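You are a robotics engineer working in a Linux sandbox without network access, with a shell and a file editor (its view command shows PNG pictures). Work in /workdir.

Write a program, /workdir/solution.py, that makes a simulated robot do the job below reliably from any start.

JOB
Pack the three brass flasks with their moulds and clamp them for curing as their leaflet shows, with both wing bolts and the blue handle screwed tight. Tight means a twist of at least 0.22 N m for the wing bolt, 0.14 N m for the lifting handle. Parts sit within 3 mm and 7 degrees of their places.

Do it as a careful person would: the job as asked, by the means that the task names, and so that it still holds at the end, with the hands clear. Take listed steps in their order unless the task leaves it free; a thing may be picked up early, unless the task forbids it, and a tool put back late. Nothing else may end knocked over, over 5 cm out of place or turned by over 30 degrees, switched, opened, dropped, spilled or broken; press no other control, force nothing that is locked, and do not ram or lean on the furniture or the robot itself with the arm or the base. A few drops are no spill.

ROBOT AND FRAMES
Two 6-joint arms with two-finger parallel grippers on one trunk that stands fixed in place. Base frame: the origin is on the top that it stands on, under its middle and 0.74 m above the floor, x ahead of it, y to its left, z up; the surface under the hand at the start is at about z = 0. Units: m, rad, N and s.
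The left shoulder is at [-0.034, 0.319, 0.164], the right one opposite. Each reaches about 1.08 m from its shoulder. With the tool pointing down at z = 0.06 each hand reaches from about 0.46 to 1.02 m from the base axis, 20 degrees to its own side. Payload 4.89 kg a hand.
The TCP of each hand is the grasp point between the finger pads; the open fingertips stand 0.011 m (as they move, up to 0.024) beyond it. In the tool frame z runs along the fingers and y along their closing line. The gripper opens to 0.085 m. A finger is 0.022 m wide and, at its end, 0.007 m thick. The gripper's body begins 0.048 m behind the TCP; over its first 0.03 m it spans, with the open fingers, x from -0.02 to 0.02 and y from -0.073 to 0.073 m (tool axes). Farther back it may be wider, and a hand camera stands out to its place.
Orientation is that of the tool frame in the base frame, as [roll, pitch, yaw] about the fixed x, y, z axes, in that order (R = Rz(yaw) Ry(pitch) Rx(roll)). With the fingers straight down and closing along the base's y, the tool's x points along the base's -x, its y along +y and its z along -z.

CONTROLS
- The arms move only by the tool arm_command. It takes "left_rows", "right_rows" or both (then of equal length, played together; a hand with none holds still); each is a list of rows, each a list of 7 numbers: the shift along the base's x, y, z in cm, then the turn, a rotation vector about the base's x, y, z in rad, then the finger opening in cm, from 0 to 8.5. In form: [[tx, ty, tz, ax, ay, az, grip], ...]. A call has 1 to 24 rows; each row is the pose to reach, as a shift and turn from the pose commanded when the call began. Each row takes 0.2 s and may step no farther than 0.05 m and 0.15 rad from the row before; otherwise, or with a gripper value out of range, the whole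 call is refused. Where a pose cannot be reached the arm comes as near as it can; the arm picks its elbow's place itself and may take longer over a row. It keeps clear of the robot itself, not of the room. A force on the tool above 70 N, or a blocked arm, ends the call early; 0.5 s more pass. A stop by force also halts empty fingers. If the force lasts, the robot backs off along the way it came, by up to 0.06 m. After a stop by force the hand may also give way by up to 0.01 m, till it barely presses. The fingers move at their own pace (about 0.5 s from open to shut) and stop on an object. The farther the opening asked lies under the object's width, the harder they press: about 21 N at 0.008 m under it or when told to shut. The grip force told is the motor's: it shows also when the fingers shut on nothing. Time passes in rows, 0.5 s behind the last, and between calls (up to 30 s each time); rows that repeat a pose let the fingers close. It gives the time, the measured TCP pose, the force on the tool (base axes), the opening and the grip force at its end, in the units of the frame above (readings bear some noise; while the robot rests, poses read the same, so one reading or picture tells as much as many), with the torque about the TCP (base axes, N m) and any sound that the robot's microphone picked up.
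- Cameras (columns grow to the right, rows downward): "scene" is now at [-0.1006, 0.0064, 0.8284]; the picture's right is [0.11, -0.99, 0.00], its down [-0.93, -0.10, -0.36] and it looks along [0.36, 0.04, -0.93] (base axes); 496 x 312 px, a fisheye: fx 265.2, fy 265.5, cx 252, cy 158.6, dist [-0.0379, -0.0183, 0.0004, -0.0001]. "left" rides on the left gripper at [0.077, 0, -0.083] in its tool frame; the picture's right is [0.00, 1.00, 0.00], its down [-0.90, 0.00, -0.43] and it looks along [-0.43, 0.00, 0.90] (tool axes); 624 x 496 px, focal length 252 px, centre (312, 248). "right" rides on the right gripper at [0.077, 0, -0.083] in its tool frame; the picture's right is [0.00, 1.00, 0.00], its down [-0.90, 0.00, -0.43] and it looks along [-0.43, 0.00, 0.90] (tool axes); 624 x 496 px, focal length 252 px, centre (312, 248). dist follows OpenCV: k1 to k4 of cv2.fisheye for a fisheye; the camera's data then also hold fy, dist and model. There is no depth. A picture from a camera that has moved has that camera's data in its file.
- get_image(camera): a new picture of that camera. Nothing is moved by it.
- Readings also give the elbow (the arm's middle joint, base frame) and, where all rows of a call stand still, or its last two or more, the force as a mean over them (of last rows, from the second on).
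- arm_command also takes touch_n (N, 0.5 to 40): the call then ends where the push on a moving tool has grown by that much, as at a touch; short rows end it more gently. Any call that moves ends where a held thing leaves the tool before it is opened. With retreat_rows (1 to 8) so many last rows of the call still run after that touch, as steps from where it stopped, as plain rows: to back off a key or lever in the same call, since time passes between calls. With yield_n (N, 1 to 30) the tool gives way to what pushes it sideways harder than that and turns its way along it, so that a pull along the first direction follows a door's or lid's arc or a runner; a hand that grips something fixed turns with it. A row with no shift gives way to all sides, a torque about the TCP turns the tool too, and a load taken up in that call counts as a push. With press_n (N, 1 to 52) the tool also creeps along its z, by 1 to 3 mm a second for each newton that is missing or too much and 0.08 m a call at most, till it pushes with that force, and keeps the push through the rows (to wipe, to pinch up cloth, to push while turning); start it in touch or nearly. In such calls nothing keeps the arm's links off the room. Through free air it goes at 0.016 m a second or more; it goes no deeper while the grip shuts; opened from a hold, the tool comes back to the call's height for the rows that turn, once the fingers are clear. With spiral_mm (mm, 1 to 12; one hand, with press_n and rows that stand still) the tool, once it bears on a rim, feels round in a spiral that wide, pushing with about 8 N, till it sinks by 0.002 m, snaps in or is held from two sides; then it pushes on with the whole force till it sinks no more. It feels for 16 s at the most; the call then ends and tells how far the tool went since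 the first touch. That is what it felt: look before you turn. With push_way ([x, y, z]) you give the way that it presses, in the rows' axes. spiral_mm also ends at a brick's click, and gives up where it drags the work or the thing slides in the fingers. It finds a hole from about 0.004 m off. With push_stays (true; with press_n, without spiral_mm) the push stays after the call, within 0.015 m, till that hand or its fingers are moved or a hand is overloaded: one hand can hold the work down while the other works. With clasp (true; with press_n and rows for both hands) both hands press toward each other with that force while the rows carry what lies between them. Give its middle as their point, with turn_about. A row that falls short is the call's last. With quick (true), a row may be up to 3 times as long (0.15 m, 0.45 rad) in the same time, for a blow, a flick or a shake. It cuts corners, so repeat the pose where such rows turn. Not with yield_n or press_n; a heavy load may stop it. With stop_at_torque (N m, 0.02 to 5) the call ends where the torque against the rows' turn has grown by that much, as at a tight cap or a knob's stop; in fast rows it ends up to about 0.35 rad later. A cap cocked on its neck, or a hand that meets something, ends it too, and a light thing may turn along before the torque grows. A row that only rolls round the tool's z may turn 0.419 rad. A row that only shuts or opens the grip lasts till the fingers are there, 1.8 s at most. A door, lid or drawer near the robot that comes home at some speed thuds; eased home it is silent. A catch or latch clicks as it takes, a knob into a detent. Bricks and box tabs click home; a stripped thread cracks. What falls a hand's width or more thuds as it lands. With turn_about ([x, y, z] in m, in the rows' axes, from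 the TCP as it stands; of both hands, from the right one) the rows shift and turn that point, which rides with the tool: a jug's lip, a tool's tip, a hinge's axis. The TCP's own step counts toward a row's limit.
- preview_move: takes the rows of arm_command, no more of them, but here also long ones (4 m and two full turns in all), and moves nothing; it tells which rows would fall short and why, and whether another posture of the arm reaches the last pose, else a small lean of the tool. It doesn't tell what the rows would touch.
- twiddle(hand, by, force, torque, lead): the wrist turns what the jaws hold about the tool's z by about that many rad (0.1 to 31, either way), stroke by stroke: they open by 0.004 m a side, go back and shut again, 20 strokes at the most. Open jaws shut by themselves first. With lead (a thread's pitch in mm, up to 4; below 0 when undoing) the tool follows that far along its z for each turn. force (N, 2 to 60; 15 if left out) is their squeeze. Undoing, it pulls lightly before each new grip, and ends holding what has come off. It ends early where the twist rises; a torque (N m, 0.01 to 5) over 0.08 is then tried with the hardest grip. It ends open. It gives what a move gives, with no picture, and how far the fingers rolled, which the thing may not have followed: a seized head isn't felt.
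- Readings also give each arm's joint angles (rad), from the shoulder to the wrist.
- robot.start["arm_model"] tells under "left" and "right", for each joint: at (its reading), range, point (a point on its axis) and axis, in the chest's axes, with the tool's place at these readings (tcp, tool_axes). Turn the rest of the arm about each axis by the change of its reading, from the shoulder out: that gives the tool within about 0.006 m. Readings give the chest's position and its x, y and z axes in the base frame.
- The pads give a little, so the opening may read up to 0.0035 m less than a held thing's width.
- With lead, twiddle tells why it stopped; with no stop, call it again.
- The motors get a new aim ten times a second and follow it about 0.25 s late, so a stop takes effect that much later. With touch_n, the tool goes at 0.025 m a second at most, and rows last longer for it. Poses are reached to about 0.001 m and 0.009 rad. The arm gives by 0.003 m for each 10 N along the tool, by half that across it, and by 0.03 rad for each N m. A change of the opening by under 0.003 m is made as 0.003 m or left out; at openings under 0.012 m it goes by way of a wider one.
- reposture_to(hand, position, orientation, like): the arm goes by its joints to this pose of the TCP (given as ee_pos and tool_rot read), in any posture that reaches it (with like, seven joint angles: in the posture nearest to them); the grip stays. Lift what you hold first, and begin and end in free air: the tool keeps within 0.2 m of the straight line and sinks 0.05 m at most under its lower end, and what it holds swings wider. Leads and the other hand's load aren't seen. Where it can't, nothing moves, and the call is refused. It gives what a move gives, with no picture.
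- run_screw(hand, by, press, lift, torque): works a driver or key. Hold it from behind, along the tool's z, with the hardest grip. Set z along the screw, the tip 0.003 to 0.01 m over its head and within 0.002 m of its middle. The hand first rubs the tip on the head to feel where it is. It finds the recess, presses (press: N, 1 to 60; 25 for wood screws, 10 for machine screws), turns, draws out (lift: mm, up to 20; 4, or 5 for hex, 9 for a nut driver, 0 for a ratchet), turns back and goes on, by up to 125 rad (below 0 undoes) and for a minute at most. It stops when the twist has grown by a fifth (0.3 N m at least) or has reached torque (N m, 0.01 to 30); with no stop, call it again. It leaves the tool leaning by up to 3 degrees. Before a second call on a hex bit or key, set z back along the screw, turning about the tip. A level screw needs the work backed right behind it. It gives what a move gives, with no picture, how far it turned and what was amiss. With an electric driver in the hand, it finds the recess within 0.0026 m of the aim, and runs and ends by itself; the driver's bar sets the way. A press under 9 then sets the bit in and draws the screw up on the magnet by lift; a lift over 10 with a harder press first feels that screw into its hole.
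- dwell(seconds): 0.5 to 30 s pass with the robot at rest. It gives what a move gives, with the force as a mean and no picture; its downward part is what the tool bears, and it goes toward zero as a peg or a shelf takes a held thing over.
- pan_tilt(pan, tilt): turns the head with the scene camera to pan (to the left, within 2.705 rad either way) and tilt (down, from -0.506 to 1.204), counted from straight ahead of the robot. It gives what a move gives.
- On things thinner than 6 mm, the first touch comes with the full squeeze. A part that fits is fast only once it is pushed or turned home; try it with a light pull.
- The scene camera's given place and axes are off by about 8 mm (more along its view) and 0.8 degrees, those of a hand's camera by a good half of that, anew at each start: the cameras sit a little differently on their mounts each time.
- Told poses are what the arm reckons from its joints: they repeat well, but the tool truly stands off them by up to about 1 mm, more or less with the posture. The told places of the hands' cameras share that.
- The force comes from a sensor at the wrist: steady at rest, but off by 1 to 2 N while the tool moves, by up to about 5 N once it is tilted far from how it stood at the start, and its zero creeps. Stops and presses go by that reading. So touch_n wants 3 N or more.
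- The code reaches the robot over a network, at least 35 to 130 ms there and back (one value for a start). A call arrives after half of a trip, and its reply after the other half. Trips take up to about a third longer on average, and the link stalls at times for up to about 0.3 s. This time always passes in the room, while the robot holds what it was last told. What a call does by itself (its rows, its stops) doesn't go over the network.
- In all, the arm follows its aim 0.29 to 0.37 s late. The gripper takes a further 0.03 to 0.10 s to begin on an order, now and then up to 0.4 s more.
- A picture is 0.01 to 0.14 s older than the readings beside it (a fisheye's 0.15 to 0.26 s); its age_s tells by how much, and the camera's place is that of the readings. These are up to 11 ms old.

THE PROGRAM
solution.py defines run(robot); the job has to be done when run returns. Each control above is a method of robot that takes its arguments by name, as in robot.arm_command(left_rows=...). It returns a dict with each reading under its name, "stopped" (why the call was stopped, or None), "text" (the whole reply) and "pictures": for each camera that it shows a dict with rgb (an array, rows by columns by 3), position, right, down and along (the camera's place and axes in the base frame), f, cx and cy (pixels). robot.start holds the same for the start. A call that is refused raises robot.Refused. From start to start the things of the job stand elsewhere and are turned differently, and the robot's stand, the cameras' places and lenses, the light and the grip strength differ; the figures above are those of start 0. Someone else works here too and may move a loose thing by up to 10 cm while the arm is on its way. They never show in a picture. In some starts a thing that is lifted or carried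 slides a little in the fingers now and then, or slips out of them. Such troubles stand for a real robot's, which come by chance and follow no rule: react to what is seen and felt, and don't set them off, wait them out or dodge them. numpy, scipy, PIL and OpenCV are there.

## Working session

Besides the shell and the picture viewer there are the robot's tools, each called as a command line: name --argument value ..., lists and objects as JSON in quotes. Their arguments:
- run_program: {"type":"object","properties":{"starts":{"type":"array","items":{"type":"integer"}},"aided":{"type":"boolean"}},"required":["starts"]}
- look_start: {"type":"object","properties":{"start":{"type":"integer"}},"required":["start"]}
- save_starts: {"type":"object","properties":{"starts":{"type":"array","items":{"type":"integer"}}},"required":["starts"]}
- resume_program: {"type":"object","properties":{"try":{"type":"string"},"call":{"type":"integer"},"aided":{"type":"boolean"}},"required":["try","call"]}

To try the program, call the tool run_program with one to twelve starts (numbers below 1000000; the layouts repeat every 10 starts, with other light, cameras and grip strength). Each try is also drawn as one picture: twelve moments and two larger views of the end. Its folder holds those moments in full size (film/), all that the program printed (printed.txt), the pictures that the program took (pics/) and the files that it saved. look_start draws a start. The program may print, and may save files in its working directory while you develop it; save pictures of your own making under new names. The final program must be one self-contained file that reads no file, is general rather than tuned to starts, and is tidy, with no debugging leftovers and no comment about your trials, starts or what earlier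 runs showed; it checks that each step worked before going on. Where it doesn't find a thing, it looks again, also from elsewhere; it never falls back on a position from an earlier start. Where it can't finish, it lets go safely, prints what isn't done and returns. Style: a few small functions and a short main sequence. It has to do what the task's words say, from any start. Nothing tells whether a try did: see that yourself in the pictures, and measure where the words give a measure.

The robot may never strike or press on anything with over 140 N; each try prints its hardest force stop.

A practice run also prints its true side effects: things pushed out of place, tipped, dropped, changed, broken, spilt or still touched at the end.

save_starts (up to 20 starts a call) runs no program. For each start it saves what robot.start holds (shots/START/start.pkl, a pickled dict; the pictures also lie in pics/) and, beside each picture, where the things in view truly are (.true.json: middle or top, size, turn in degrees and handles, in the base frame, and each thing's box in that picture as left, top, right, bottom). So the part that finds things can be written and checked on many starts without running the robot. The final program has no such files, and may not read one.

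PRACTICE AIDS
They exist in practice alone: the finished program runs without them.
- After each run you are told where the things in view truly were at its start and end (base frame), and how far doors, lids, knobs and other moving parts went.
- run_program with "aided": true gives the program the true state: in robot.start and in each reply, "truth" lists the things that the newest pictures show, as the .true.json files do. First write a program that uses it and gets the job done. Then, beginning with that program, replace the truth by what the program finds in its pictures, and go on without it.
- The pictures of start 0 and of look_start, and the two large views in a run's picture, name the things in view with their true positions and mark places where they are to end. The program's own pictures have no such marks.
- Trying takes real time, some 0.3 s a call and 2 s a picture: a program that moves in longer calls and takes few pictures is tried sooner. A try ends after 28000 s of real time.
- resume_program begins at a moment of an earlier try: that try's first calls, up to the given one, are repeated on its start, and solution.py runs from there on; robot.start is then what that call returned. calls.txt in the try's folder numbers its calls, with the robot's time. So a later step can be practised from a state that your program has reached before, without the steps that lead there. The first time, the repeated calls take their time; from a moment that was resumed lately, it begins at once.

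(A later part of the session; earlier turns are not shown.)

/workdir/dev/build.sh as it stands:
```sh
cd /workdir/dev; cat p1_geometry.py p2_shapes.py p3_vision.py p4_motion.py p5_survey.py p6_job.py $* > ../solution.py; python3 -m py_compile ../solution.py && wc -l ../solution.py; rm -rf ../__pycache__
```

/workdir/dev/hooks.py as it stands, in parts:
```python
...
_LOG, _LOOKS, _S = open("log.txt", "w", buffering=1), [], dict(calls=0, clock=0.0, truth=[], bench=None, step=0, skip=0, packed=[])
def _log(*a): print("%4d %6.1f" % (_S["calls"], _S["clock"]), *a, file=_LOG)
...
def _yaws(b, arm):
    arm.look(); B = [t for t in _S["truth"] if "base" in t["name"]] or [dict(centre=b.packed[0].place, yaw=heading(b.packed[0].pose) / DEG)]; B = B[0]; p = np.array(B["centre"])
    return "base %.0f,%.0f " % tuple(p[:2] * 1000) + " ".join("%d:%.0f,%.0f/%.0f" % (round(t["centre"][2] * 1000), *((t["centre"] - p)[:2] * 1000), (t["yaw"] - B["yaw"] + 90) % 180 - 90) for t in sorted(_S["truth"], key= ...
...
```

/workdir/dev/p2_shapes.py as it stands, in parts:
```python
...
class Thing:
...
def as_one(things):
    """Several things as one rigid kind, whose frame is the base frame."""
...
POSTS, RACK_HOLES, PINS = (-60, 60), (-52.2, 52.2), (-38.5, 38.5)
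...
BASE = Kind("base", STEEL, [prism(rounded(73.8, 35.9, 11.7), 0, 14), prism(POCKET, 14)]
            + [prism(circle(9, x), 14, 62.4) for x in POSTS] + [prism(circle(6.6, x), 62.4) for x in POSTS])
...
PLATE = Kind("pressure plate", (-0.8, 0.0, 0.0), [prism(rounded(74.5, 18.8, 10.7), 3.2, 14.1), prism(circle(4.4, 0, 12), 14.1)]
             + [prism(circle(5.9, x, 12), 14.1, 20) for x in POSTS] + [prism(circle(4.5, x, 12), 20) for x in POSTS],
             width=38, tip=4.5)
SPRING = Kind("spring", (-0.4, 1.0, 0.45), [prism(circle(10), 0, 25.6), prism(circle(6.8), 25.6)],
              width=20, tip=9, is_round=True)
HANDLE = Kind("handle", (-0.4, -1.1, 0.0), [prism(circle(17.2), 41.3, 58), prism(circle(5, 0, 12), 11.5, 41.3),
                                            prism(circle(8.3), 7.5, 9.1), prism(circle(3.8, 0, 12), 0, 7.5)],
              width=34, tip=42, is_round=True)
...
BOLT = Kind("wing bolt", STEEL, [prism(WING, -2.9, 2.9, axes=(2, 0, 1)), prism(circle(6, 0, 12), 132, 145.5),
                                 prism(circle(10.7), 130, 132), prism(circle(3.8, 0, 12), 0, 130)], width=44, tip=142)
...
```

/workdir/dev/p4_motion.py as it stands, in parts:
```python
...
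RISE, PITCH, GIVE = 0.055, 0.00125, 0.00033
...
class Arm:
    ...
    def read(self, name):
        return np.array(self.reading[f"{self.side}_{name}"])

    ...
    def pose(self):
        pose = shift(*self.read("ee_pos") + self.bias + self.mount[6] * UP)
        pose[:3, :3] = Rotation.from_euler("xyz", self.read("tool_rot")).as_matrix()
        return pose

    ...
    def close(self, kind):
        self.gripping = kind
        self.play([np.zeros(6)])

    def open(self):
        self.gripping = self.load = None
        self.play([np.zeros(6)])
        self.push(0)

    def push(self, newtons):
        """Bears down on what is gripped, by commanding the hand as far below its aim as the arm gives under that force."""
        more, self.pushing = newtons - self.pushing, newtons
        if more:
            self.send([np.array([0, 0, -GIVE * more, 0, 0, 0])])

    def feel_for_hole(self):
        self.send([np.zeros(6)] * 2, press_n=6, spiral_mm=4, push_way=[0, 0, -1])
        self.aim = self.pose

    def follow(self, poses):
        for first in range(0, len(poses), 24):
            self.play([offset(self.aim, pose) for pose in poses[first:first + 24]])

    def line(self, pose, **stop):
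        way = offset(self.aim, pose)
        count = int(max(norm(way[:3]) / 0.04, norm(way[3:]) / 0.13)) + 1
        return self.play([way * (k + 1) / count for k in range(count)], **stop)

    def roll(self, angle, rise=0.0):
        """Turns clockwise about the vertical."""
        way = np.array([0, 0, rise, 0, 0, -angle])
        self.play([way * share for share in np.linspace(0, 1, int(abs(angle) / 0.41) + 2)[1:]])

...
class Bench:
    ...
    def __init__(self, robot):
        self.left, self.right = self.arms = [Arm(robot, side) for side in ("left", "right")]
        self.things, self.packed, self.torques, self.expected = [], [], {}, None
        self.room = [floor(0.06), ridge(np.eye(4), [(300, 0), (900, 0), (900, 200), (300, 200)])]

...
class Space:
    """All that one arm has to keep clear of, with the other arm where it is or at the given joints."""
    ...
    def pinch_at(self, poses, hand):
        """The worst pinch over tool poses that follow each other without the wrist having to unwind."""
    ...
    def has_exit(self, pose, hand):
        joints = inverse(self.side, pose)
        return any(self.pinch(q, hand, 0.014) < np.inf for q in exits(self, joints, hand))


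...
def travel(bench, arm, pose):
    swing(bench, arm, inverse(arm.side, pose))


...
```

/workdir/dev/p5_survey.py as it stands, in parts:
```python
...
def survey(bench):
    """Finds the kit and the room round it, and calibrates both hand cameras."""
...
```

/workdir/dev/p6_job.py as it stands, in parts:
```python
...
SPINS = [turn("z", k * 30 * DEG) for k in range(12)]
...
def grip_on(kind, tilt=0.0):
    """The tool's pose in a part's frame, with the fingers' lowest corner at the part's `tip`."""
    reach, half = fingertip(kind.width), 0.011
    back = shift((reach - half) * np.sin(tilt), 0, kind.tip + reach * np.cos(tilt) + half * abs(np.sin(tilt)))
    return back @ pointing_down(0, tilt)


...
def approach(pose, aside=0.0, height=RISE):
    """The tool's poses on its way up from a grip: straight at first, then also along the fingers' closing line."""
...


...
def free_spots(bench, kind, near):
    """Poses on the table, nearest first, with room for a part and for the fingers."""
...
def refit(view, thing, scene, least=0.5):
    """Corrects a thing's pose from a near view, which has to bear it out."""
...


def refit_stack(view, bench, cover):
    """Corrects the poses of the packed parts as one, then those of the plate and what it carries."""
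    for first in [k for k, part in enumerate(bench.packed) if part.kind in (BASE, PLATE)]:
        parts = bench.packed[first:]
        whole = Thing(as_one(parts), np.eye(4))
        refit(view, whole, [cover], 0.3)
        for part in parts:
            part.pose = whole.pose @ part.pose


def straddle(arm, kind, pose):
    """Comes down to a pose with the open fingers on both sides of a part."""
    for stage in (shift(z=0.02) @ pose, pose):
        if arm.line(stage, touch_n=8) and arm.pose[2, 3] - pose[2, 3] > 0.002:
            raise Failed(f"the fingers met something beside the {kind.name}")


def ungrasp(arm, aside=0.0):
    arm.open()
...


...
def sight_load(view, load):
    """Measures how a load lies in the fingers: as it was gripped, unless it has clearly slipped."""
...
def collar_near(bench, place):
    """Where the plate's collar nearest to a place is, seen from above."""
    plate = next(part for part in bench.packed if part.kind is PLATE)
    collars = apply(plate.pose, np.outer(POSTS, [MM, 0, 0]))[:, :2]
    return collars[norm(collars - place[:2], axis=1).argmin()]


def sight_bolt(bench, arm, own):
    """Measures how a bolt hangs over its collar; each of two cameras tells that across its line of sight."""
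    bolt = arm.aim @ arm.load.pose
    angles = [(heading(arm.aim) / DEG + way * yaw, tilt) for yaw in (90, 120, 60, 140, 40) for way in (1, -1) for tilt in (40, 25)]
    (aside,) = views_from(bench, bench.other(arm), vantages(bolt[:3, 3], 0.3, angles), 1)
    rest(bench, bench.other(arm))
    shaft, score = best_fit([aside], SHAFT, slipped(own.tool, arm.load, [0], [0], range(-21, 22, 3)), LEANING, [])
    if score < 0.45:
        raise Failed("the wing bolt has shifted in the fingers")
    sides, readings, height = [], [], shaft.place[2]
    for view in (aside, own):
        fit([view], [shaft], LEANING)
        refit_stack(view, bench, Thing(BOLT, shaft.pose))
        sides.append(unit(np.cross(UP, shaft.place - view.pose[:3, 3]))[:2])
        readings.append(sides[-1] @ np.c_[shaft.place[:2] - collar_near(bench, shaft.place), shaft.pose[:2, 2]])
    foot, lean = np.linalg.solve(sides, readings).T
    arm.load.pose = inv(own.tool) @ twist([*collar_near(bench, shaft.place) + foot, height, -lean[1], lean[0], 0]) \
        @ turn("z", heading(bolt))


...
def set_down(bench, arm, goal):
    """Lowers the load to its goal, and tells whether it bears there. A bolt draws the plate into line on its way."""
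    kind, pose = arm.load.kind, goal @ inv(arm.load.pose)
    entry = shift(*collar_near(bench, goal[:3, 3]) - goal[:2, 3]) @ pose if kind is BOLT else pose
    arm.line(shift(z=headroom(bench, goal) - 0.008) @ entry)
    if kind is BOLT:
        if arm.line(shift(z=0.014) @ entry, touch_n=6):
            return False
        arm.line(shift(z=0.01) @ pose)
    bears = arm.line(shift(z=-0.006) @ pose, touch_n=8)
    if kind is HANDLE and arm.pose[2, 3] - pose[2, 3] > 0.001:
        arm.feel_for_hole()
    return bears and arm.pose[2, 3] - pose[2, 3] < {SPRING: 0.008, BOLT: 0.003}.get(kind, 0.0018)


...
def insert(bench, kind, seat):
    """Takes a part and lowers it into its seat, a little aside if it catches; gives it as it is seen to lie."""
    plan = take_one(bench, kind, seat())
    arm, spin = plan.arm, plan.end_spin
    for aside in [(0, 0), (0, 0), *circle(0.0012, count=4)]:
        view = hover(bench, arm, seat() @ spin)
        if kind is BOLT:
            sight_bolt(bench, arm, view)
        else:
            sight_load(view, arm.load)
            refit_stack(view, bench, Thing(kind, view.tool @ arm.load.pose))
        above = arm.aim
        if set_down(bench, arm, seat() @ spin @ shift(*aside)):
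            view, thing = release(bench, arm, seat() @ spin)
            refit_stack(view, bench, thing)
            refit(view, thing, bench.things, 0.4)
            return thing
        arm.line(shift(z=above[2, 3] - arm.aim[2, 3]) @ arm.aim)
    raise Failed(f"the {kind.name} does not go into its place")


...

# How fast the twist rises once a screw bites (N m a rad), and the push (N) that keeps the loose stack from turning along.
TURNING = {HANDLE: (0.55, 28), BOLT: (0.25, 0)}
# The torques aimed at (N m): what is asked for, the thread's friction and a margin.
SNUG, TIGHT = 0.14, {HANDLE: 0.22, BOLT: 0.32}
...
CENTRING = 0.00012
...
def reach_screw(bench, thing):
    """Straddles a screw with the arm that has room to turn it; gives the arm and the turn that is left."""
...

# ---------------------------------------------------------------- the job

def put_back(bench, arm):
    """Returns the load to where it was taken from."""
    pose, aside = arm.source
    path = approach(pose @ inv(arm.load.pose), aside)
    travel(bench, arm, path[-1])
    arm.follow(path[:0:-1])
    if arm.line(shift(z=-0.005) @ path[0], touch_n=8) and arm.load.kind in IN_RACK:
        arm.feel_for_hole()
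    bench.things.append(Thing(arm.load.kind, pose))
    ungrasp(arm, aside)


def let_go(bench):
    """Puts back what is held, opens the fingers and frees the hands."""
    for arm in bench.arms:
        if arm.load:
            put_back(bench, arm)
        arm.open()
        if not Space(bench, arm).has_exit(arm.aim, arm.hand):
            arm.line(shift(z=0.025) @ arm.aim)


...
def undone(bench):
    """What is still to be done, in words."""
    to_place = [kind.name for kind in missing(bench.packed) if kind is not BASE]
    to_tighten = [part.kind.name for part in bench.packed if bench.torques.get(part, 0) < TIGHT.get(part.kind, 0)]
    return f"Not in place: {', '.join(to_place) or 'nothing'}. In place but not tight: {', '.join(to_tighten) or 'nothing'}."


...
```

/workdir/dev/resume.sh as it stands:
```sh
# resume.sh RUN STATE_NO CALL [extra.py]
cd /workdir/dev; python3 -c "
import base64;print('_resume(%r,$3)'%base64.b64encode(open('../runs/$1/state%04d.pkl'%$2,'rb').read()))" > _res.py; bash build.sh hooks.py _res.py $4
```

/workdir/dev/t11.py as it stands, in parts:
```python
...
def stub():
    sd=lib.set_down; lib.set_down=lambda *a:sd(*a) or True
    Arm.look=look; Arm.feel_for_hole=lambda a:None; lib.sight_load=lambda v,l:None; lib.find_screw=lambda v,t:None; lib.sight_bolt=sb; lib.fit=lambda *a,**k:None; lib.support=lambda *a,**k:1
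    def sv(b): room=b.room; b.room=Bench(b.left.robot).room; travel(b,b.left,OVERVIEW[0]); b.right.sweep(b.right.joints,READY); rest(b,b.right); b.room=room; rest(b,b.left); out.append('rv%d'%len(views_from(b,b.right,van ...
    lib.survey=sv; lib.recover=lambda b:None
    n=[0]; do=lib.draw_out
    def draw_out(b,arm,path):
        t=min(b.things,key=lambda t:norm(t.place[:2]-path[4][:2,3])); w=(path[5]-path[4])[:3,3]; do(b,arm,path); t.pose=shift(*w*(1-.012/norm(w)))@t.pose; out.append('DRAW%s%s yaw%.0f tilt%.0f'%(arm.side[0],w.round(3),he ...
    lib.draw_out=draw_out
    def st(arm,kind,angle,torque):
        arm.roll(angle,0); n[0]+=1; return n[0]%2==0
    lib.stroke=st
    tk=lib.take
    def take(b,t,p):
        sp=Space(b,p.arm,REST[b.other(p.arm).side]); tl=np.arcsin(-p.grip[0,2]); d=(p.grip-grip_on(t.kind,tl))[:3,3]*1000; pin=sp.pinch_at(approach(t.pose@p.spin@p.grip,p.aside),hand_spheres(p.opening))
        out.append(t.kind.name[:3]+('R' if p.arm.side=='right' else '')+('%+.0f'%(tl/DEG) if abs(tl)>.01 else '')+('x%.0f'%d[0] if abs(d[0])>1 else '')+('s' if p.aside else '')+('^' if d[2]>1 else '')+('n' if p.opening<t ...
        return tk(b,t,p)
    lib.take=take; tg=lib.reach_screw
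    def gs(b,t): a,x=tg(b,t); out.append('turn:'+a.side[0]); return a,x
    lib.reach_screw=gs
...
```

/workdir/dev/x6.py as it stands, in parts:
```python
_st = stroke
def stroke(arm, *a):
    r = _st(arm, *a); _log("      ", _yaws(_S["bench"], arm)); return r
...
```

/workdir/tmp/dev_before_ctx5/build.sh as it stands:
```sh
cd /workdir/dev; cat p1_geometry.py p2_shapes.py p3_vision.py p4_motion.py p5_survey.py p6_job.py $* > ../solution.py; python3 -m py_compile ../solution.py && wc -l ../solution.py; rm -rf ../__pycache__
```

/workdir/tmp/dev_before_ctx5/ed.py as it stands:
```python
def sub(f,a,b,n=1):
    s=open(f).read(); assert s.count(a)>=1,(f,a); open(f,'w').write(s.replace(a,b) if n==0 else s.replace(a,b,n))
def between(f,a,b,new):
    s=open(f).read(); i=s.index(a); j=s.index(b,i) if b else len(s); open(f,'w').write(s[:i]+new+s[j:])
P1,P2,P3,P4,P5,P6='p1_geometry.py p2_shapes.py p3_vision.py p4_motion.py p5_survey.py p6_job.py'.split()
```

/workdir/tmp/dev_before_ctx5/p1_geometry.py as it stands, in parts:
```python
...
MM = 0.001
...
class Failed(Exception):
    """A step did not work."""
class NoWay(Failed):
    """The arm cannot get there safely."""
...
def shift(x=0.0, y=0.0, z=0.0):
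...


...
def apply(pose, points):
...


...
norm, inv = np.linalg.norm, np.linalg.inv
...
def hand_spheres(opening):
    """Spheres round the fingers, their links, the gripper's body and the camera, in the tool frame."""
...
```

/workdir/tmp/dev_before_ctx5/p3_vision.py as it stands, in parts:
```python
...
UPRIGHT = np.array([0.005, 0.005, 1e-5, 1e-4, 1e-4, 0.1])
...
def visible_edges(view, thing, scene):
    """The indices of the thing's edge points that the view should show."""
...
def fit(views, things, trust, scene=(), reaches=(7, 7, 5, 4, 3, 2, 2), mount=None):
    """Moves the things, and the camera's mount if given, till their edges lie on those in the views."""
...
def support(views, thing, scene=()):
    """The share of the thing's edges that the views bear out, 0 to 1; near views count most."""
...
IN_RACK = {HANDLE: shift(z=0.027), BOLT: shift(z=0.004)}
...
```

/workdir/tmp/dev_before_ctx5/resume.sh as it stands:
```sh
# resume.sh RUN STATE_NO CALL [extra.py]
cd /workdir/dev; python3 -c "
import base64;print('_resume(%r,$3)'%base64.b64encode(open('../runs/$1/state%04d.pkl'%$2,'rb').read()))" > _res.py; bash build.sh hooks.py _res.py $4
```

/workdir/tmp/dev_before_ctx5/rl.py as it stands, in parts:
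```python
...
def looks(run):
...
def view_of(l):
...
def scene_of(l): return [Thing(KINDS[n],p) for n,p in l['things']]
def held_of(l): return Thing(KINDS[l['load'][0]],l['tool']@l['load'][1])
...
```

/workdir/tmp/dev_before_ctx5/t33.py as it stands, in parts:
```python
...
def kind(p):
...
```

```bash
cd /workdir/dev; cat > x7.py <<'EOF'

def _free(arm, kind, angle, push):
    arm.close(kind); arm.push(push)
    arm.roll(angle, -PITCH * angle / (2 * np.pi)); drag = arm.read("force"); _log("free", _S.pop("T"), _S["end"])
    arm.open(); arm.line(shift(*CENTRING * (drag - arm.read("force"))[:2]) @ arm.aim)
def pack_and_clamp(b):
    survey(b); _log("      ", _yaws(b, b.left))
    thing = b.packed[-1]
    arm, angle = reach_screw(b, thing)
    for k in range(12):
        if k < 6: _free(arm, HANDLE, np.pi, 10); t = False
        else: t = stroke(arm, HANDLE, np.pi, .22)
        _log("      ", _yaws(b, arm))
        if t: break
        arm.roll(-np.pi)
    ungrasp(arm); _log("      ", _yaws(b, arm))
EOF
bash resume.sh 022_start2 273 272 x7.py
```

```text
1458 ../solution.py
```

resume_program --try "022_start2" --call 272 --aided true

```text
start 2: the program ran to its end; ended at 549 s after 88 calls; force stops 0; side effects: none; picture: runs/025_start2/film.png
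truly, at the start (base frame, m): flask clamp base middle [0.254, -0.151, 0.031], turned -108.0 degrees; lower flask half middle [0.24, 0.003, 0.015], turned -110.0 degrees; bridge mould middle [0.344, 0.12, 0.013], turned -96.0 degrees; upper flask half middle [0.251, -0.294, 0.009], turned -88.0 degrees; flask lid middle [0.141, -0.298, 0.006], turned -113.0 degrees; lower flask half middle [0.343, 0.007, 0.015], turned -92.0 degrees; bridge mould middle [0.408, 0.122, 0.013], turned -74.0 degrees; upper flask half middle [0.331, -0.321, 0.009], turned -102.0 degrees; flask lid middle [0.227, -0.454, 0.006], turned -119.0 degrees; lower flask half middle [0.408, -0.005, 0.015], turned -89.0 degrees; bridge mould middle [0.147, 0.037, 0.013], turned -100.0 degrees; upper flask half middle [0.477, -0.086, 0.009], turned -91.0 degrees; flask lid middle [0.472, -0.234, 0.006], turned -92.0 degrees; pressure plate middle [0.41, -0.198, 0.01], turned -89.0 degrees; clamp spring middle [0.413, -0.088, 0.013], turned -83.0 degrees; clamp spring middle [0.483, 0.072, 0.013], turned -71.0 degrees
truly, at the end (base frame, m): flask clamp base middle [0.254, -0.151, 0.031], turned -108.0 degrees; lower flask half middle [0.255, -0.153, 0.112], turned -108.0 degrees; upper flask half middle [0.255, -0.152, 0.039], turned -108.0 degrees; flask lid middle [0.255, -0.152, 0.051], turned -108.0 degrees; lower flask half middle [0.255, -0.151, 0.026], turned -108.0 degrees; upper flask half middle [0.255, -0.153, 0.125], turned -108.0 degrees; flask lid middle [0.254, -0.153, 0.137], turned -108.0 degrees; lower flask half middle [0.255, -0.152, 0.069], turned -108.0 degrees; upper flask half middle [0.255, -0.153, 0.082], turned -108.0 degrees; flask lid middle [0.255, -0.152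, 0.094], turned -107.0 degrees; pressure plate middle [0.253, -0.152, 0.151], turned -108.0 degrees; clamp spring middle [0.271, -0.095, 0.168], turned -70.0 degrees; clamp spring middle [0.234, -0.208, 0.168], turned -60.0 degrees; wing bolt middle [0.469, -0.351, 0.081], turned -11.0 degrees; wing bolt middle [0.449, -0.453, 0.081], turned -11.0 degrees; lifting handle middle [0.253, -0.152, 0.177], turned -107.0 degrees
Done.
```

```bash
cd /workdir/runs; cut -c1-260 025_start2/log.txt
```

```text
 273    0.0        base 254,-151 26:1,0/0 39:1,-1/0 69:1,-1/0 82:1,-1/0 94:1,-1/1 112:1,-1/0 125:1,-1/0 137:0,-1/1 151:-1,0/1
 275  449.2 find_screw handle s 0.87 moved [ 0.3 -0.1 -1.8] err [ 0.6 -0.5 -0. ] yaw 6.6 tilt 0
 281  458.6 free ['3'] at [ 253.3 -151.1  217.3] F [0.1 1.5 9.2] w 33.6 g 40
 285  461.8        base 254,-151 26:1,0/0 39:1,-1/0 51:1,-1/0 69:1,-1/0 82:1,-1/0 94:1,-1/1 112:1,-1/0 125:1,-1/0 137:0,-1/0 151:-1,0/0
 289  468.9 free ['3'] at [ 253.6 -151.6  216.3] F [-1.2  1.5  7.3] w 33.6 g 40
 293  472.1        base 254,-151 26:1,0/0 39:1,-1/0 51:1,-1/0 69:1,-1/0 82:1,-1/0 94:1,-1/1 112:1,-1/0 125:1,-1/0 137:0,-1/0 151:-1,0/0
 297  479.2 free ['3'] at [ 253.6 -151.6  216.5] F [-0.8  1.2  9.5] w 33.6 g 40
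 301  482.4        base 254,-151 26:1,0/0 39:1,-1/0 51:1,-1/0 69:1,-1/0 82:1,-1/0 94:1,-1/1 112:1,-1/0 125:1,-1/0 137:0,-1/0 151:-1,0/0
 305  489.4 free ['2'] at [ 253.5 -151.7  215.3] F [-1.3  1.1  6.7] w 33.6 g 40
 309  492.6        base 254,-151 26:1,0/0 39:1,-1/0 51:1,-1/0 69:1,-1/0 82:1,-1/0 94:1,-1/1 112:1,-1/0 125:1,-1/0 137:0,-1/0 151:-1,0/0
 313  499.8 free ['5'] at [ 253.5 -151.6  214.9] F [ 0.9 -2.7  8.5] w 33.6 g 40
 317  502.8        base 254,-151 26:1,0/0 39:1,-1/0 51:1,-1/0 69:1,-1/0 82:1,-1/0 94:1,-1/1 112:1,-1/0 125:1,-1/0 137:0,-1/0 151:-1,0/0
 321  509.9 free ['5'] at [ 253.3 -152.1  214.5] F [-1.1  0.9  9.4] w 33.6 g 40
 325  513.0        base 254,-151 26:1,0/0 39:1,-1/0 51:1,-1/0 69:1,-1/0 82:1,-1/0 94:1,-1/1 112:1,-1/0 125:1,-1/0 137:0,-1/0 151:-1,-1/0
 340  530.3 stroke left handle 3.14 0.22 idle 1/2 3 3 2 3 2 2 3 3 4 at [ 253.6 -151.8  213.7] F [-1.8  1.  22.1] w 33.6 g 40
 341  530.3        base 254,-151 26:1,0/0 39:1,-1/0 51:1,-1/0 69:1,-1/0 82:1,-1/0 94:1,-1/1 112:1,-1/0 125:1,-1/0 137:0,-1/0 151:-1,-1/0
 356  546.1 stroke left handle 3.14 0.22 idle -1/-1 4 2 2 3 4 4 4 5 22 at [ 254.3 -152.4  212.9] F [ 2.5 -1.1 21.3] w 33.6 g 40
 357  546.1        base 254,-151 26:1,0/0 39:1,-1/0 51:1,-1/0 69:1,-1/0 82:1,-2/0 94:1,-1/1 112:1,-2/0 125:1,-2/0 137:0,-2/0 151:-1,-1/0
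 360  548.5        base 254,-151 26:1,0/0 39:1,-1/0 51:1,-1/0 69:1,-1/0 82:1,-2/0 94:1,-1/1 112:1,-2/0 125:1,-2/0 137:0,-2/0 151:-1,-1/0
 360  548.5 end
```

```bash
cd /workdir/runs; for r in 0{13,14,15,16,17,18,19,20,21,22}_*; do if grep -q "stroke" $r/log.txt 2>/dev/null; then echo == $r; grep -E "stroke|== |tighten" $r/log.txt | awk '/stroke/{n++; last=$0; if(n==1) first=$0; next} {if(n){print n, substr(first,13,50), "|", substr(last,13,140)}; n=0}'; fi; done; grep -h -i "twiddle\|turned" 00[3-9]_*/printed.txt 01[0-2]_*/printed.txt 2>/dev/null | head -20 | cut -c1-250
```

```text
== 016_start8
== 018_start8
1 stroke left handle 3.14 0.22 FAILED the left arm f | stroke left handle 3.14 0.22 FAILED the left arm fell short
== 019_start8
1 stroke left handle 3.14 0.22 FAILED the left arm f | stroke left handle 3.14 0.22 FAILED the left arm fell short
== 020_start8
8 stroke left handle 3.14 0.22 idle 2/2 0.05:4/20 0. | stroke left handle 3.14 0.22 idle 2/2 0.05:4/23 0.42:5/22 0.40:5/23 0.40:5/22 0.40:4/22 0.42:4/22 0.42:5/22 0.40:17/22 0.18:20/19 0.05:26/20
15 stroke left wing bolt 1.59 0.14 idle 5/2 0.12:2/3  | stroke left wing bolt 3.14 0.14 FAILED the wing bolt is not between the fingers
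== 021_start8
13 stroke left wing bolt 1.52 0.14 idle 2/1 0.12:6/3  | stroke left wing bolt 3.14 0.14 idle 2/4 0.12:6/1 0.52:7/1 0.48:7/2 0.48:9/1 0.40:12/1 0.28:16/1 0.12:19/1 at [312.7 -96.6 216.4] F [3.3 2.1
13 stroke left wing bolt 2.04 0.32 idle 3/3 0.12:4/3  | stroke left wing bolt 3.14 0.32 idle 0/2 0.12:9/0 1.04:20/0 0.60:29/1 0.24:33/1 at [ 313.2 -217.6  215.5] F [-6.3 -0.6  1.4] w 44.1 g 30
1 stroke left wing bolt 0.766 0.32 idle 2/2 0.12:28/ | stroke left wing bolt 0.766 0.32 idle 2/2 0.12:28/1 0.36:39/0 at [311.3 -97.4 216.7] F [-0.8  1.1  0.2] w 44.1 g 29
== 022_start2
8 stroke left handle 3.14 0.22 idle 0/1 4 4 3 4 4 5  | stroke left handle 3.14 0.22 idle -2/1 4 3 4 4 4 3 4 3 13 22 at [ 255.  -152.4  211.7] F [-0.1 -0.6 21.4] w 33.6 g 40
13 stroke left wing bolt 1.77 0.14 idle 2/1 6 5 6 8 5 | stroke left wing bolt 3.14 0.14 idle 1/3 4 -2 5 13 14 15 15 15 12 17 at [273.7 -92.7 214.9] F [-0.2 -0.2  0.1] w 44.0 g 40
13 stroke left wing bolt 1.88 0.32 idle 1/1 5 6 4 at  | stroke left wing bolt 3.14 0.32 idle 0/-1 8 20 24 77 at [ 239.4 -207.4  215.1] F [-0.1 -0.9 -0.4] w 44.4 g 40
1 stroke left wing bolt 0.196 0.32 idle 0/1 40 at [2 | stroke left wing bolt 0.196 0.32 idle 0/1 40 at [273.8 -93.3 214.8] F [-0.2  5.9 -0.5] w 44.0 g 40
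twiddle  [ 0.2889 -0.1432  0.2162] F [ 0.  -0.4  0.2] w 0.0508 g 0.0 None None
twiddle  [ 0.29   -0.1436  0.2151] F [-0.5 -0.4  0.2] w 0.0508 g 0.1 the twist at the wrist rose to the torque asked for None
twiddle  [ 0.2939 -0.0825  0.2209] F [ 0.1 -0.5 -0.2] w 0.0664 g 0.0 None None
twiddle  [ 0.2948 -0.0828  0.2177] F [ 0.2  0.1 -0.1] w 0.0664 g 0.1 None None
twiddle  [ 0.2945 -0.0826  0.2159] F [ 0.4 -0.6  0.2] w 0.0164 g 20.9 the grip shut on nothing None
twiddle  [ 0.2949 -0.0826  0.2159] F [-0.1 -0.3 -0.1] w 0.0260 g 0.0 the twist at the wrist rose to the torque asked for None
```

```bash
cd /workdir/dev; head -12 t10.py | cut -c1-200; cat lib.py | head -5 | cut -c1-200; cat > t37.py <<'EOF'
from rl import *
L=looks('022_start2')
for c,l in L.items():
    if c<250 or c>510: continue
    v=view_of(l); S=scene_of(l); P=[S[i] for i in l['packed']]; base=P[0]
    cover=[held_of(l)] if l['load'] else []
    whole=Thing(as_one(P),np.eye(4)); fit([v],[whole],UPRIGHT,cover); w=whole.pose@base.pose
    for p in P: p.pose=whole.pose@p.pose
    fit([v],[base],UPRIGHT,P+cover); s=support([v],base,P+cover)
    posts=lambda p:(apply(p,np.outer(POSTS,[MM,0,0]))[:,:2]*1000).ravel().round(1)
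    print(c,l['side'],'whole',posts(w),'alone',posts(base.pose),'%.2f'%s,len(visible_edges(v,base,P+cover)))
EOF
python3 t37.py
```

```text
from t9 import *
def why(sp,q,h):
    if q is None: print('unreachable'); return
    tool,links=forward(sp.side,q); hand=carried(tool,h); own=np.vstack([hand,links])
    H=np.maximum(sp.solids[...,:3]@own[:,:3].T+sp.solids[...,3:],0); g=np.hypot(H[:,:20].max(1),H[:,20:].max(1))/own[:,3]
    i,j=np.unravel_index(g.argmin(),g.shape); a=apart(own,sp.spheres)/own[:,3]; c=apart(hand,np.vstack([sp.pedestal,links[:20]]))/hand[:,3]
    k=a.argmin(); print('solid',i,'sphere',j,'of',len(hand),own[j],'%.2f'%g.min(),'| spheres %.2f'%a.min(),own[k],sp.spheres[(cdist(own[k:k+1,:3],sp.spheres[:,:3])-sp.spheres[:,3]).argmin()],'| self %
if __name__=='__main__':
    b=Bench(Fake(0)); travel(b,b.left,OVERVIEW[0]); sp=Space(b,b.right); h=b.right.hand
    for f in np.linspace(0,1,5): why(sp,READY*(1-f)+f*REST['right'],h)
import sys,pickle,json,time,os
sys.path.insert(0,'/workdir')
from dev.tools import gain,grid
for _f in os.environ.get('PARTS','p1_geometry p2_shapes p3_vision').split(): exec(compile(open(f'/workdir/dev/{_f}.py').read(),_f,'exec'))
np.set_printoptions(precision=4,suppress=True,linewidth=200)
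252 left whole [ 273.6  -93.8  236.7 -208. ] alone [ 273.7  -93.9  236.8 -208.1] 0.78 224
257 left whole [ 273.5  -93.8  236.6 -208. ] alone [ 273.3  -93.7  236.7 -208. ] 0.79 223
261 left whole [ 273.5  -93.8  236.6 -208. ] alone [ 273.5  -93.8  236.6 -208. ] 0.00 0
268 left whole [ 273.5  -94.3  236.7 -208.5] alone [ 273.2  -93.7  237.3 -208.2] 0.91 139
273 left whole [ 273.6  -93.5  236.6 -207.7] alone [ 273.   -93.4  236.8 -207.8] 0.92 137
275 left whole [ 273.5  -93.8  237.  -208.1] alone [ 273.3  -93.8  237.2 -208.3] 0.77 270
403 left whole [ 274.8  -94.7  236.6 -208.5] alone [ 272.8  -93.8  236.9 -208.4] 0.74 257
405 left whole [ 273.6  -93.8  236.6 -208. ] alone [ 272.7  -93.5  236.3 -207.8] 0.72 128
414 right whole [ 273.   -95.1  236.2 -209.3] alone [ 271.8  -93.2  236.8 -208. ] 0.64 335
415 left whole [ 274.9  -95.7  235.6 -209.1] alone [ 272.6  -94.6  236.3 -208.9] 0.67 259
426 left whole [ 273.4  -95.1  240.1 -210.4] alone [ 273.2  -94.7  237.4 -209.2] 0.66 246
428 left whole [ 273.4  -95.   240.2 -210.4] alone [ 273.4  -95.   240.2 -210.4] 0.00 0
437 right whole [ 271.2  -94.3  239.5 -210. ] alone [ 271.7  -93.4  236.2 -208. ] 0.67 348
438 left whole [ 270.6  -93.5  242.2 -210.1] alone [ 277.2  -95.2  242.2 -210. ] 0.69 14
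451 right whole [ 271.2  -94.   239.9 -209.8] alone [ 271.7  -93.1  236.4 -207.7] 0.68 349
452 left whole [ 270.4  -93.8  242.9 -210.6] alone [ 278.1  -97.8  243.5 -212.7] 0.88 14
466 right whole [ 271.2  -93.5  239.6 -209.3] alone [ 271.7  -92.7  236.4 -207.4] 0.67 350
467 left whole [ 270.8  -93.5  243.2 -210.3] alone [ 276.6  -97.3  243.5 -212.6] 0.90 17
481 right whole [ 271.7  -94.1  240.  -209.9] alone [ 272.   -93.2  236.5 -207.8] 0.67 350
482 left whole [ 271.3  -93.7  242.8 -210.2] alone [ 275.3 -100.7  243.2 -216.4] 0.88 29
495 right whole [ 272.4  -94.1  237.7 -209. ] alone [ 271.7  -92.9  236.2 -207.6] 0.68 350
496 left whole [ 272.8  -93.7  240.1 -209.2] alone [ 274.5  -93.8  237.9 -208.1] 0.99 23
506 left whole [ 275.4  -94.8  236.8 -208.4] alone [ 273.9  -94.1  237.8 -208.5] 0.00 6
508 left whole [ 275.9  -95.1  237.  -208.6] alone [ 273.7  -94.2  237.8 -208.7] 0.72 277
```

```bash
cd /workdir/runs; tail -22 022_start3/log.txt | cut -c1-220; echo; tail -14 022_start4/log.txt | cut -c1-220; grep -h "set_down" 022_start*/log.txt | cut -c1-120 | head -70
```

```text
 180  309.8 refit base 0.3 s 0.75 moved [ 0.2  0.1 -0.6] 
 182  314.1 set_down left False miss [-0.  -0.2  2.8 -0.2  0.2  0.1] F [0.  1.  1.6]
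 185  316.7 sight_load left s 0.66/0.84 slid [-0.3 -0.   1.4  0.   0.1] (free [-0.3  1.4  0.1]) miss [-0.   0.   0.6] err [ 0.8 -0.6 -2.8] yaw -0.6 tilt 16
 185  316.7 refit base 0.3 s 0.71 moved [ 0.  -0.1  0.1] 
 187  321.0 set_down left False miss [ 0.  -0.5  3.3 -0.   0.2  0. ] F [0.5 1.9 0.9]
 190  323.6 sight_load left s 0.60/0.83 slid [-3.7  0.  -1.3 -0.  12.1] (free [-3.7 -1.3 12.1]) miss [0.4 0.  0.2] err [ 0.4  0.  -5.3] yaw -0.6 tilt 11
 190  323.6 refit base 0.3 s 0.80 moved [ 0.1 -0.1 -0.1] 
 192  328.0 set_down left False miss [-0.   0.1  4.2  0.2 -0.4 -0.3] F [0.7 1.3 2.5]
 195  330.6 sight_load left s 0.69/0.80 slid [-0.   0.   1.1  0.  -3.3] (free [-0.   1.1 -3.3]) miss [ 0.2 -0.1  0.7] err [ 0.5 -0.6 -3.9] yaw -0.7 tilt 20
 195  330.6 refit base 0.3 s 0.79 moved [-0.6 -0.   0.7] 
 197  334.9 set_down left False miss [ 0.5  0.1  2.4 -0.3 -0.1 -0.1] F [0.  1.1 2.2]
 200  337.5 sight_load left s 0.75/0.82 slid [-0.4 -0.   0.   0.   0. ] (free [-2.2  0.7  9.5]) miss [-0.5 -0.2  0.1] err [-0.   0.3 -4.8] yaw -0.1 tilt 14
 200  337.5 refit base 0.3 s 0.68 moved [ 0.4 -0.3 -0.3] 
 202  341.9 set_down left False miss [-0.  -0.5  2.3 -0.1  0.1  0.3] F [0.2 0.9 3.5]
 203  343.0 install  pink mould lower half 7 FAILED the pink mould does not go into its place
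 203  343.0 put_back  left FAILED the left arm finds no free way
 203  343.0 put_back  left FAILED the left arm finds no free way
 203  343.0 put_back  left FAILED the left arm finds no free way
 203  343.0 put_back  left FAILED the left arm finds no free way
 203  343.0 put_back  left FAILED the left arm finds no free way
 203  343.0 put_back  left FAILED the left arm finds no free way
 203  343.0 end

 239  407.4 sight_load left s 0.66/0.69 slid [-0.1  0.  -0.  -0.   0. ] (free [-0.2 -0.3  0.4]) miss [ 0.2 -0.4  0.3] err [-1.1  0.9 -0.5] yaw -0.0 tilt 0
 239  407.4 refit base 0.3 s 0.57 moved [ 6.8 -2.4 -2.3] 
 241  412.3 set_down left False miss [ 0.2 -0.5  2.8 -0.1 -0.1 -0.2] F [ 0.1  0.6 -2.4]
 244  415.0 sight_load left s 0.64/0.68 slid [-0.1 -0.  -0.  -0.   0. ] (free [-0.3 -0.4  0.3]) miss [ 0.1  0.3 -0.5] err [-0.4  1.2 -0.5] yaw -0.6 tilt 0
 244  415.0 refit base 0.3 s 0.59 moved [ 6.5 -2.  -2.2] 
 246  419.9 set_down left False miss [-0.3  0.2  2.5 -0.  -0.1  0.1] F [-0.2  0.4 -2.3]
 247  421.1 install  pressure plate lid 9.05 FAILED the pressure plate does not go into its place
 247  421.1 put_back  left FAILED the left arm finds no free way
 247  421.1 put_back  left FAILED the left arm finds no free way
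 247  421.1 put_back  left FAILED the left arm finds no free way
 247  421.1 put_back  left FAILED the left arm finds no free way
 247  421.1 put_back  left FAILED the left arm finds no free way
 247  421.1 put_back  left FAILED the left arm finds no free way
 247  421.1 end
  53  121.6 set_down left True miss [ 0.4 -0.4  1.2  0.   0.   0.2] F [ 0.   0.  -1.8]
  67  147.6 set_down left True miss [ 0.6 -0.4 -0.5  0.  -0.3  0.3] F [-0.2 -0.5  1.2]
  84  187.6 set_down left True miss [-0.4 -0.3 -0.7  0.  -0.   0.1] F [-0.2 -0.2 -2.3]
 121  255.3 set_down left True miss [ 0.1 -0.5  0.4 -0.4 -0.  -0.1] F [ 0.  -0.6 -0.9]
 135  285.9 set_down left True miss [ 0.  -0.5 -0.2  0.   0.1  0.2] F [ 0.2 -0.1 -2.5]
 148  307.1 set_down left False miss [-0.2 -0.4  3.4  0.  -0.1  0.2] F [-0.3 -0.7  0.7]
 153  314.3 set_down left True miss [ 0.1 -0.7  1.7 -0.1 -0.1 -0.1] F [-0.6  0.2  1.3]
 166  334.0 set_down left True miss [ 0.7  0.  -0.1 -0.  -0.1 -0.2] F [ 0.3 -0.3 -1.3]
 181  361.5 set_down left True miss [-0.1 -0.1  0.2  0.1 -0.   0. ] F [-0.3 -0.5 -1.5]
 196  384.0 set_down left True miss [ 0.1 -0.   1.1  0.   0.   0.2] F [-0.3 -0.1 -1.6]
 209  404.6 set_down left False miss [ 0.2 -0.   3.8 -0.1 -0.3  0.1] F [ 0.4 -0.5 -2.1]
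 214  411.6 set_down left False miss [ 0.2 -0.   3.1  0.1  0.  -0.2] F [ 0.   0.  -2.7]
 219  418.5 set_down left False miss [-0.1 -0.2  2.5  0.   0.1  0.2] F [ 0.2 -0.5 -1.5]
 224  425.4 set_down left False miss [ 0.8  0.1  2.2 -0.   0.1  0.1] F [ 0.5  0.1 -2.5]
 229  432.4 set_down left True miss [ 0.1  0.2  1.6  0.  -0.2  0.1] F [ 0.2  0.2 -0.5]
 243  454.1 set_down left True miss [ 0.2  0.3 -0.1  0.   0.1 -0.2] F [-0.3 -0.4 -1.3]
 257  475.5 set_down left True miss [-0.1  0.3  0.1 -0.3 -0.1  0.1] F [-0.3 -0.5 -2. ]
  55  119.3 set_down left True miss [-0.1 -0.1  0.8 -0.2  0.2 -0. ] F [-0.7 -0.1 -1.9]
  68  139.8 set_down left True miss [ 0.   0.3  0.2 -0.1  0.1 -0.2] F [ 0.  -0.3  0.5]
  82  159.3 set_down left True miss [-0.1 -0.5  0.4  0.1  0.2  0. ] F [ 0.1  0.  -2.3]
  98  185.5 set_down left True miss [ 0.6 -0.7  0.4  0.1 -0.1 -0.2] F [ 0.1 -0.8 -1.6]
 111  204.7 set_down left True miss [-0.1 -0.3  0.9  0.   0.1 -0.3] F [-0.8 -0.1 -1.8]
 125  229.8 set_down left True miss [ 0.3  0.1  0.3  0.1 -0.1  0.2] F [-0.7  0.3  0.4]
 138  250.7 set_down left True miss [-0.2 -0.6 -0.3 -0.2  0.2  0.1] F [ 0.2  0.1 -2.2]
 151  270.1 set_down left True miss [ 0.5  0.3 -0.1  0.1  0.   0.1] F [-0.2 -0.2 -2.1]
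 166  290.1 set_down left True miss [-0.1 -0.6  0.7  0.   0.   0.2] F [-0.3 -0.2 -2.2]
 181  311.6 set_down left True miss [ 0.1  0.3  0.2 -0.  -0.1 -0.2] F [0.3 0.1 1.4]
 194  330.2 set_down left True miss [ 0.4 -0.7  0.2  0.1 -0.2 -0.3] F [-0.6  0.  -1.9]
 207  350.7 set_down left True miss [-0.6 -0.2 -0.2 -0.1 -0.  -0.1] F [ 0.7 -1.  -2.5]
 222  371.6 set_down left True miss [-0.1 -0.4  0.4 -0.1  0.   0. ] F [ 0.2 -0.8 -2.2]
 236  390.6 set_down left False miss [ 0.1 -0.1  8.3 -0.   0.1  0.1] F [-0.1 -0.2  0.3]
 241  397.1 set_down left True miss [ 0.2 -0.5  7.9 -0.   0.1  0.1] F [-0.3  0.   1.1]
 254  416.9 set_down left True miss [ 0.4 -0.4  7.2  0.1 -0.1 -0.1] F [-0.4  0.3  0.9]
 270  443.2 set_down left True miss [-0.2 -0.8  0.  -0.   0.   0.1] F [-0.1 -1.   1.3]
 423  632.2 set_down left True miss [ 0.  -0.7 -0.  -0.1 -0.3 -0. ] F [-0.3 -0.1  0.7]
 445  677.8 set_down left False miss [ 0.4 -1.1  6.4 -0.2 -0.1 -0.2] F [ 0.6 -2.3  1.6]
 459  708.8 set_down left False miss [-0.   0.   7.1  0.  -0.1  0. ] F [ 0.7 -1.7  1.8]
 475  741.7 set_down left False miss [ 1.1 -1.5  6.8 -0.5 -0.  -0. ] F [ 0.3 -1.9  1.4]
 489  772.8 set_down left False miss [-1.5  0.1  3.1  0.1  0.2 -0.1] F [ 0.4 -1.8  1.4]
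 503  804.4 set_down left True miss [-0.5 -0.3  2.4  0.1  0.2  0.2] F [ 0.3 -1.6  1.5]
  54  120.6 set_down left True miss [ 0.4 -0.8  0.9 -0.3  0.1 -0. ] F [-0.5  1.  -2.1]
  68  142.2 set_down left True miss [-0.1  0.4  0.1  0.3  0.1 -0.2] F [-1.3 -0.4  0. ]
  82  162.4 set_down left True miss [ 0.2  0.1  0.   0.1 -0.1  0.1] F [-0.7  0.7 -1.4]
  97  185.2 set_down left True miss [-0.1 -0.7 -0.1 -0.2 -0.  -0.1] F [-0.4  0.6 -1.3]
 110  203.8 set_down left True miss [-0.4  0.6  0.8  0.   0.4 -0.2] F [-1.2  0.3 -1.7]
 123  223.7 set_down left True miss [ 0.6 -0.   0.1 -0.1 -0.1 -0.1] F [-1.1 -0.3 -0.5]
 136  241.9 set_down left True miss [ 0.7 -0.3 -0.3 -0.2  0.  -0. ] F [-0.6  0.4 -1.3]
 149  262.5 set_down left True miss [ 0.4 -1.1  0.2 -0.1 -0.  -0.1] F [-0.3  1.2 -1.1]
 163  282.7 set_down left True miss [-0.2  0.2  1.1 -0.  -0.2  0. ] F [-0.1  0.7 -1.5]
 177  307.3 set_down left False miss [ 0.2 -0.   3.1  0.1 -0.3  0.2] F [-0.5  1.   1.1]
 182  314.1 set_down left False miss [-0.  -0.2  2.8 -0.2  0.2  0.1] F [0.  1.  1.6]
 187  321.0 set_down left False miss [ 0.  -0.5  3.3 -0.   0.2  0. ] F [0.5 1.9 0.9]
 192  328.0 set_down left False miss [-0.   0.1  4.2  0.2 -0.4 -0.3] F [0.7 1.3 2.5]
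 197  334.9 set_down left False miss [ 0.5  0.1  2.4 -0.3 -0.1 -0.1] F [0.  1.1 2.2]
 202  341.9 set_down left False miss [-0.  -0.5  2.3 -0.1  0.1  0.3] F [0.2 0.9 3.5]
  54  122.8 set_down left True miss [-0.2 -0.1  1.3 -0.1  0.  -0. ] F [ 0.2  0.1 -2.1]
  67  143.1 set_down left True miss [ 0.4 -0.2 -0.2 -0.1 -0.1  0.2] F [-0.6  0.1  1.1]
  81  163.7 set_down left True miss [-0.5  0.1 -0.1 -0.  -0.  -0.1] F [ 0.1  0.5 -1.5]
  96  188.1 set_down left True miss [ 0.1 -0.6 -0.4 -0.2 -0.   0. ] F [ 0.   0.1 -1.9]
 109  208.0 set_down left True miss [ 0.1  0.   0.8 -0.  -0.2 -0.2] F [ 0.4  0.1 -2.3]
 123  232.9 set_down left True miss [ 0.1  0.1  0.3  0.1 -0.3  0.1] F [0.2 0.  1.5]
 136  253.0 set_down left True miss [ 0.2 -0.2 -0.7 -0.1  0.1  0. ] F [ 0.1  0.5 -1.7]
 149  273.9 set_down left True miss [ 0.3 -0.5  0.2 -0.  -0.1  0.3] F [ 0.4  0.7 -1.5]
 164  295.5 set_down left True miss [-0.4 -0.7  1.3 -0.2 -0.2  0.1] F [-0.1  0.  -2. ]
 178  317.0 set_down left True miss [ 0.2  0.4 -0.1  0.   0.1 -0.1] F [0.1 0.3 1.2]
 192  338.0 set_down left True miss [ 0.3 -0.3 -0.5 -0.1 -0.   0.2] F [ 0.2  0.9 -2.1]
 206  359.6 set_down left True miss [ 0.4  0.  -0.6  0.1  0.  -0.2] F [ 0.5  0.2 -2.1]
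 221  381.9 set_down left False miss [ 0.3 -0.7  2.7  0.1 -0.3 -0.2] F [-0.2  0.2 -2.1]
 226  389.4 set_down left False miss [-0.   0.3  2.7  0.   0.2  0.1] F [-0.5  0.5 -2. ]
 231  397.1 set_down left False miss [ 0.5  0.1  2.5 -0.  -0.1 -0.1] F [ 0.  -0.2 -1.5]
```

```bash
cd /workdir/dev; cat > e18.py <<'EOF'
from ed import *
between(P6,'def refit_stack(','def straddle(','''def topping(bench):
    """The plate and what it carries; till that is packed, all that is packed."""
    return bench.packed[max(k for k, part in enumerate(bench.packed) if part.kind in (BASE, PLATE)):]


def refit_together(view, parts, cover):
    whole = Thing(as_one(parts), np.eye(4))
    refit(view, whole, [cover], 0.3)
    for part in parts:
        part.pose = whole.pose @ part.pose


def refit_stack(view, bench, cover):
    """Corrects the top of the stack, and the base if that is not part of it and shows well."""
    base, scene = bench.packed[0], [*bench.packed, cover]
    refit_together(view, topping(bench), cover)
    if base not in topping(bench) and len(visible_edges(view, base, scene)) > 100:
        refit(view, base, scene, 0.3)


''')
sub(P6,'''    plate = next(part for part in bench.packed if part.kind is PLATE)
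    collars = apply(plate.pose,''','''    collars = apply(topping(bench)[0].pose,''')
sub(P6,'''        refit_stack(view, bench, Thing(BOLT, shaft.pose))
''','''        refit_together(view, topping(bench), Thing(BOLT, shaft.pose))
''')
sub(P6,'''            sight_load(view, arm.load)
            refit_stack(view, bench, Thing(kind, view.tool @ arm.load.pose))
''','''            sight_load(view, arm.load)
        refit_stack(view, bench, Thing(kind, view.tool @ arm.load.pose))
''')
sub(P6,'{SPRING: 0.008, BOLT: 0.003}','{SPRING: 0.0095, BOLT: 0.003}')
between(P6,'# How fast the twist','# The torques aimed','''# The half turns that a screw runs freely, and how fast the twist may rise after them (N m a rad).
FREE_RUN, STIFFNESS = {HANDLE: 6, BOLT: 10}, 0.58
# The push (N) on the handle that keeps the loose stack from turning along, in the free run and after it.
LIGHT_PUSH, FIRM_PUSH = 10, 28
''')
between(P6,'def stroke(','# ---------------------------------------------------------------- the job','''def stroke(arm, kind, angle, torque, runs_free):
    """Grips, turns in portions too small to overdo the torque, and lets go; tells whether the torque was reached."""
    idle, lack = arm.read("ft_torque")[2], 0.0
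    arm.close(kind)
    if kind is HANDLE:
        arm.push(LIGHT_PUSH if runs_free else FIRM_PUSH)
    while angle > 0 and lack >= 0:
        portion = angle if runs_free else min(angle, (lack + 0.03) / STIFFNESS)
        arm.roll(portion, -PITCH * portion / (2 * np.pi))
        angle, lack = angle - portion, torque + idle - arm.read("ft_torque")[2]
    drag = arm.read("force")
    arm.open()
    arm.line(shift(*CENTRING * (drag - arm.read("force"))[:2]) @ arm.aim)
    return lack < 0 and not runs_free


def tighten(bench, thing, torque):
    """Screws a thing down by half turns till it takes the torque."""
    arm, angle = reach_screw(bench, thing)
    for _ in range(18):
        bench.strokes[thing] += 1
        tight = stroke(arm, thing.kind, angle, torque, bench.strokes[thing] <= FREE_RUN[thing.kind])
        thing.pose = arm.aim @ inv(grip_on(thing.kind))
        if tight:
            bench.torques[thing] = torque
            return ungrasp(arm)
        arm.roll(-np.pi)
        angle = np.pi
    raise Failed(f"the {thing.kind.name} does not come tight")


''')
sub(P4,'''        self.things, self.packed, self.torques, self.expected = [], [], {}, None
''','''        self.things, self.packed, self.expected = [], [], None
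        self.strokes, self.torques = collections.Counter(), collections.Counter()
''')
sub(P6,'bench.torques.get(part, 0) <','bench.torques[part] <')
between(P6,'def put_back(','def let_go(','''def put_back(bench, arm):
    """Returns the load to where it was taken from, or else to the nearest free spot."""
    space, load = Space(bench, arm), arm.load
    spots = [(spot @ spin, 0.0) for spot in free_spots(bench, load.kind, arm.source[0][:3, 3]) for spin in SPINS[::3]]
    for pose, aside in [arm.source, *spots]:
        path = approach(pose @ inv(load.pose), aside)
        if space.pinch_at(path, hand_spheres(arm.opening)) < np.inf and space.has_exit(path[-1], arm.hand):
            travel(bench, arm, path[-1])
            arm.follow(path[:0:-1])
            if arm.line(shift(z=-0.005) @ path[0], touch_n=8) and load.kind in IN_RACK:
                arm.feel_for_hole()
            bench.things.append(Thing(load.kind, pose))
            return ungrasp(arm, aside)
    raise NoWay(f"there is no room to put the {load.kind.name} down")


''')
EOF
python3 e18.py; sed -i 's/def st(arm,kind,angle,torque):/def st(arm,kind,angle,torque,free):/' t11.py; bash build.sh hooks.py; timeout 250 python3 t11.py 2 | cut -c1-300
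```

```text
1459 ../solution.pyTraceback (most recent call last):
  File "/workdir/dev/t11.py", line 38, in <module>
    try: pack_and_clamp(b); res='ok'
         ~~~~~~~~~~~~~~^^^
  File "p6_job", line 448, in pack_and_clamp
  File "p6_job", line 430, in persist
  File "p6_job", line 289, in install
  File "p6_job", line 274, in insert
  File "p6_job", line 118, in refit_stack
  File "p3_vision", line 64, in visible_edges
AttributeError: 'V' object has no attribute 'pose'
```

```bash
cd /workdir/dev; sed -i 's/Arm.look=look; /Arm.look=look; lib.visible_edges=lambda *a:[]; /' t11.py; timeout 250 python3 t11.py 2 | cut -c1-300; bash build.sh hooks.py
```

```text
2 ok t 411 cpu 24 rv4 low+8^ yel upp lid-24 low blu upp lid+16 low pin upp lid pre spr spr han+8(7) turn:l win+8 side-90 win+24 side-90 turn:l turn:l turn:l
1459 ../solution.py
```

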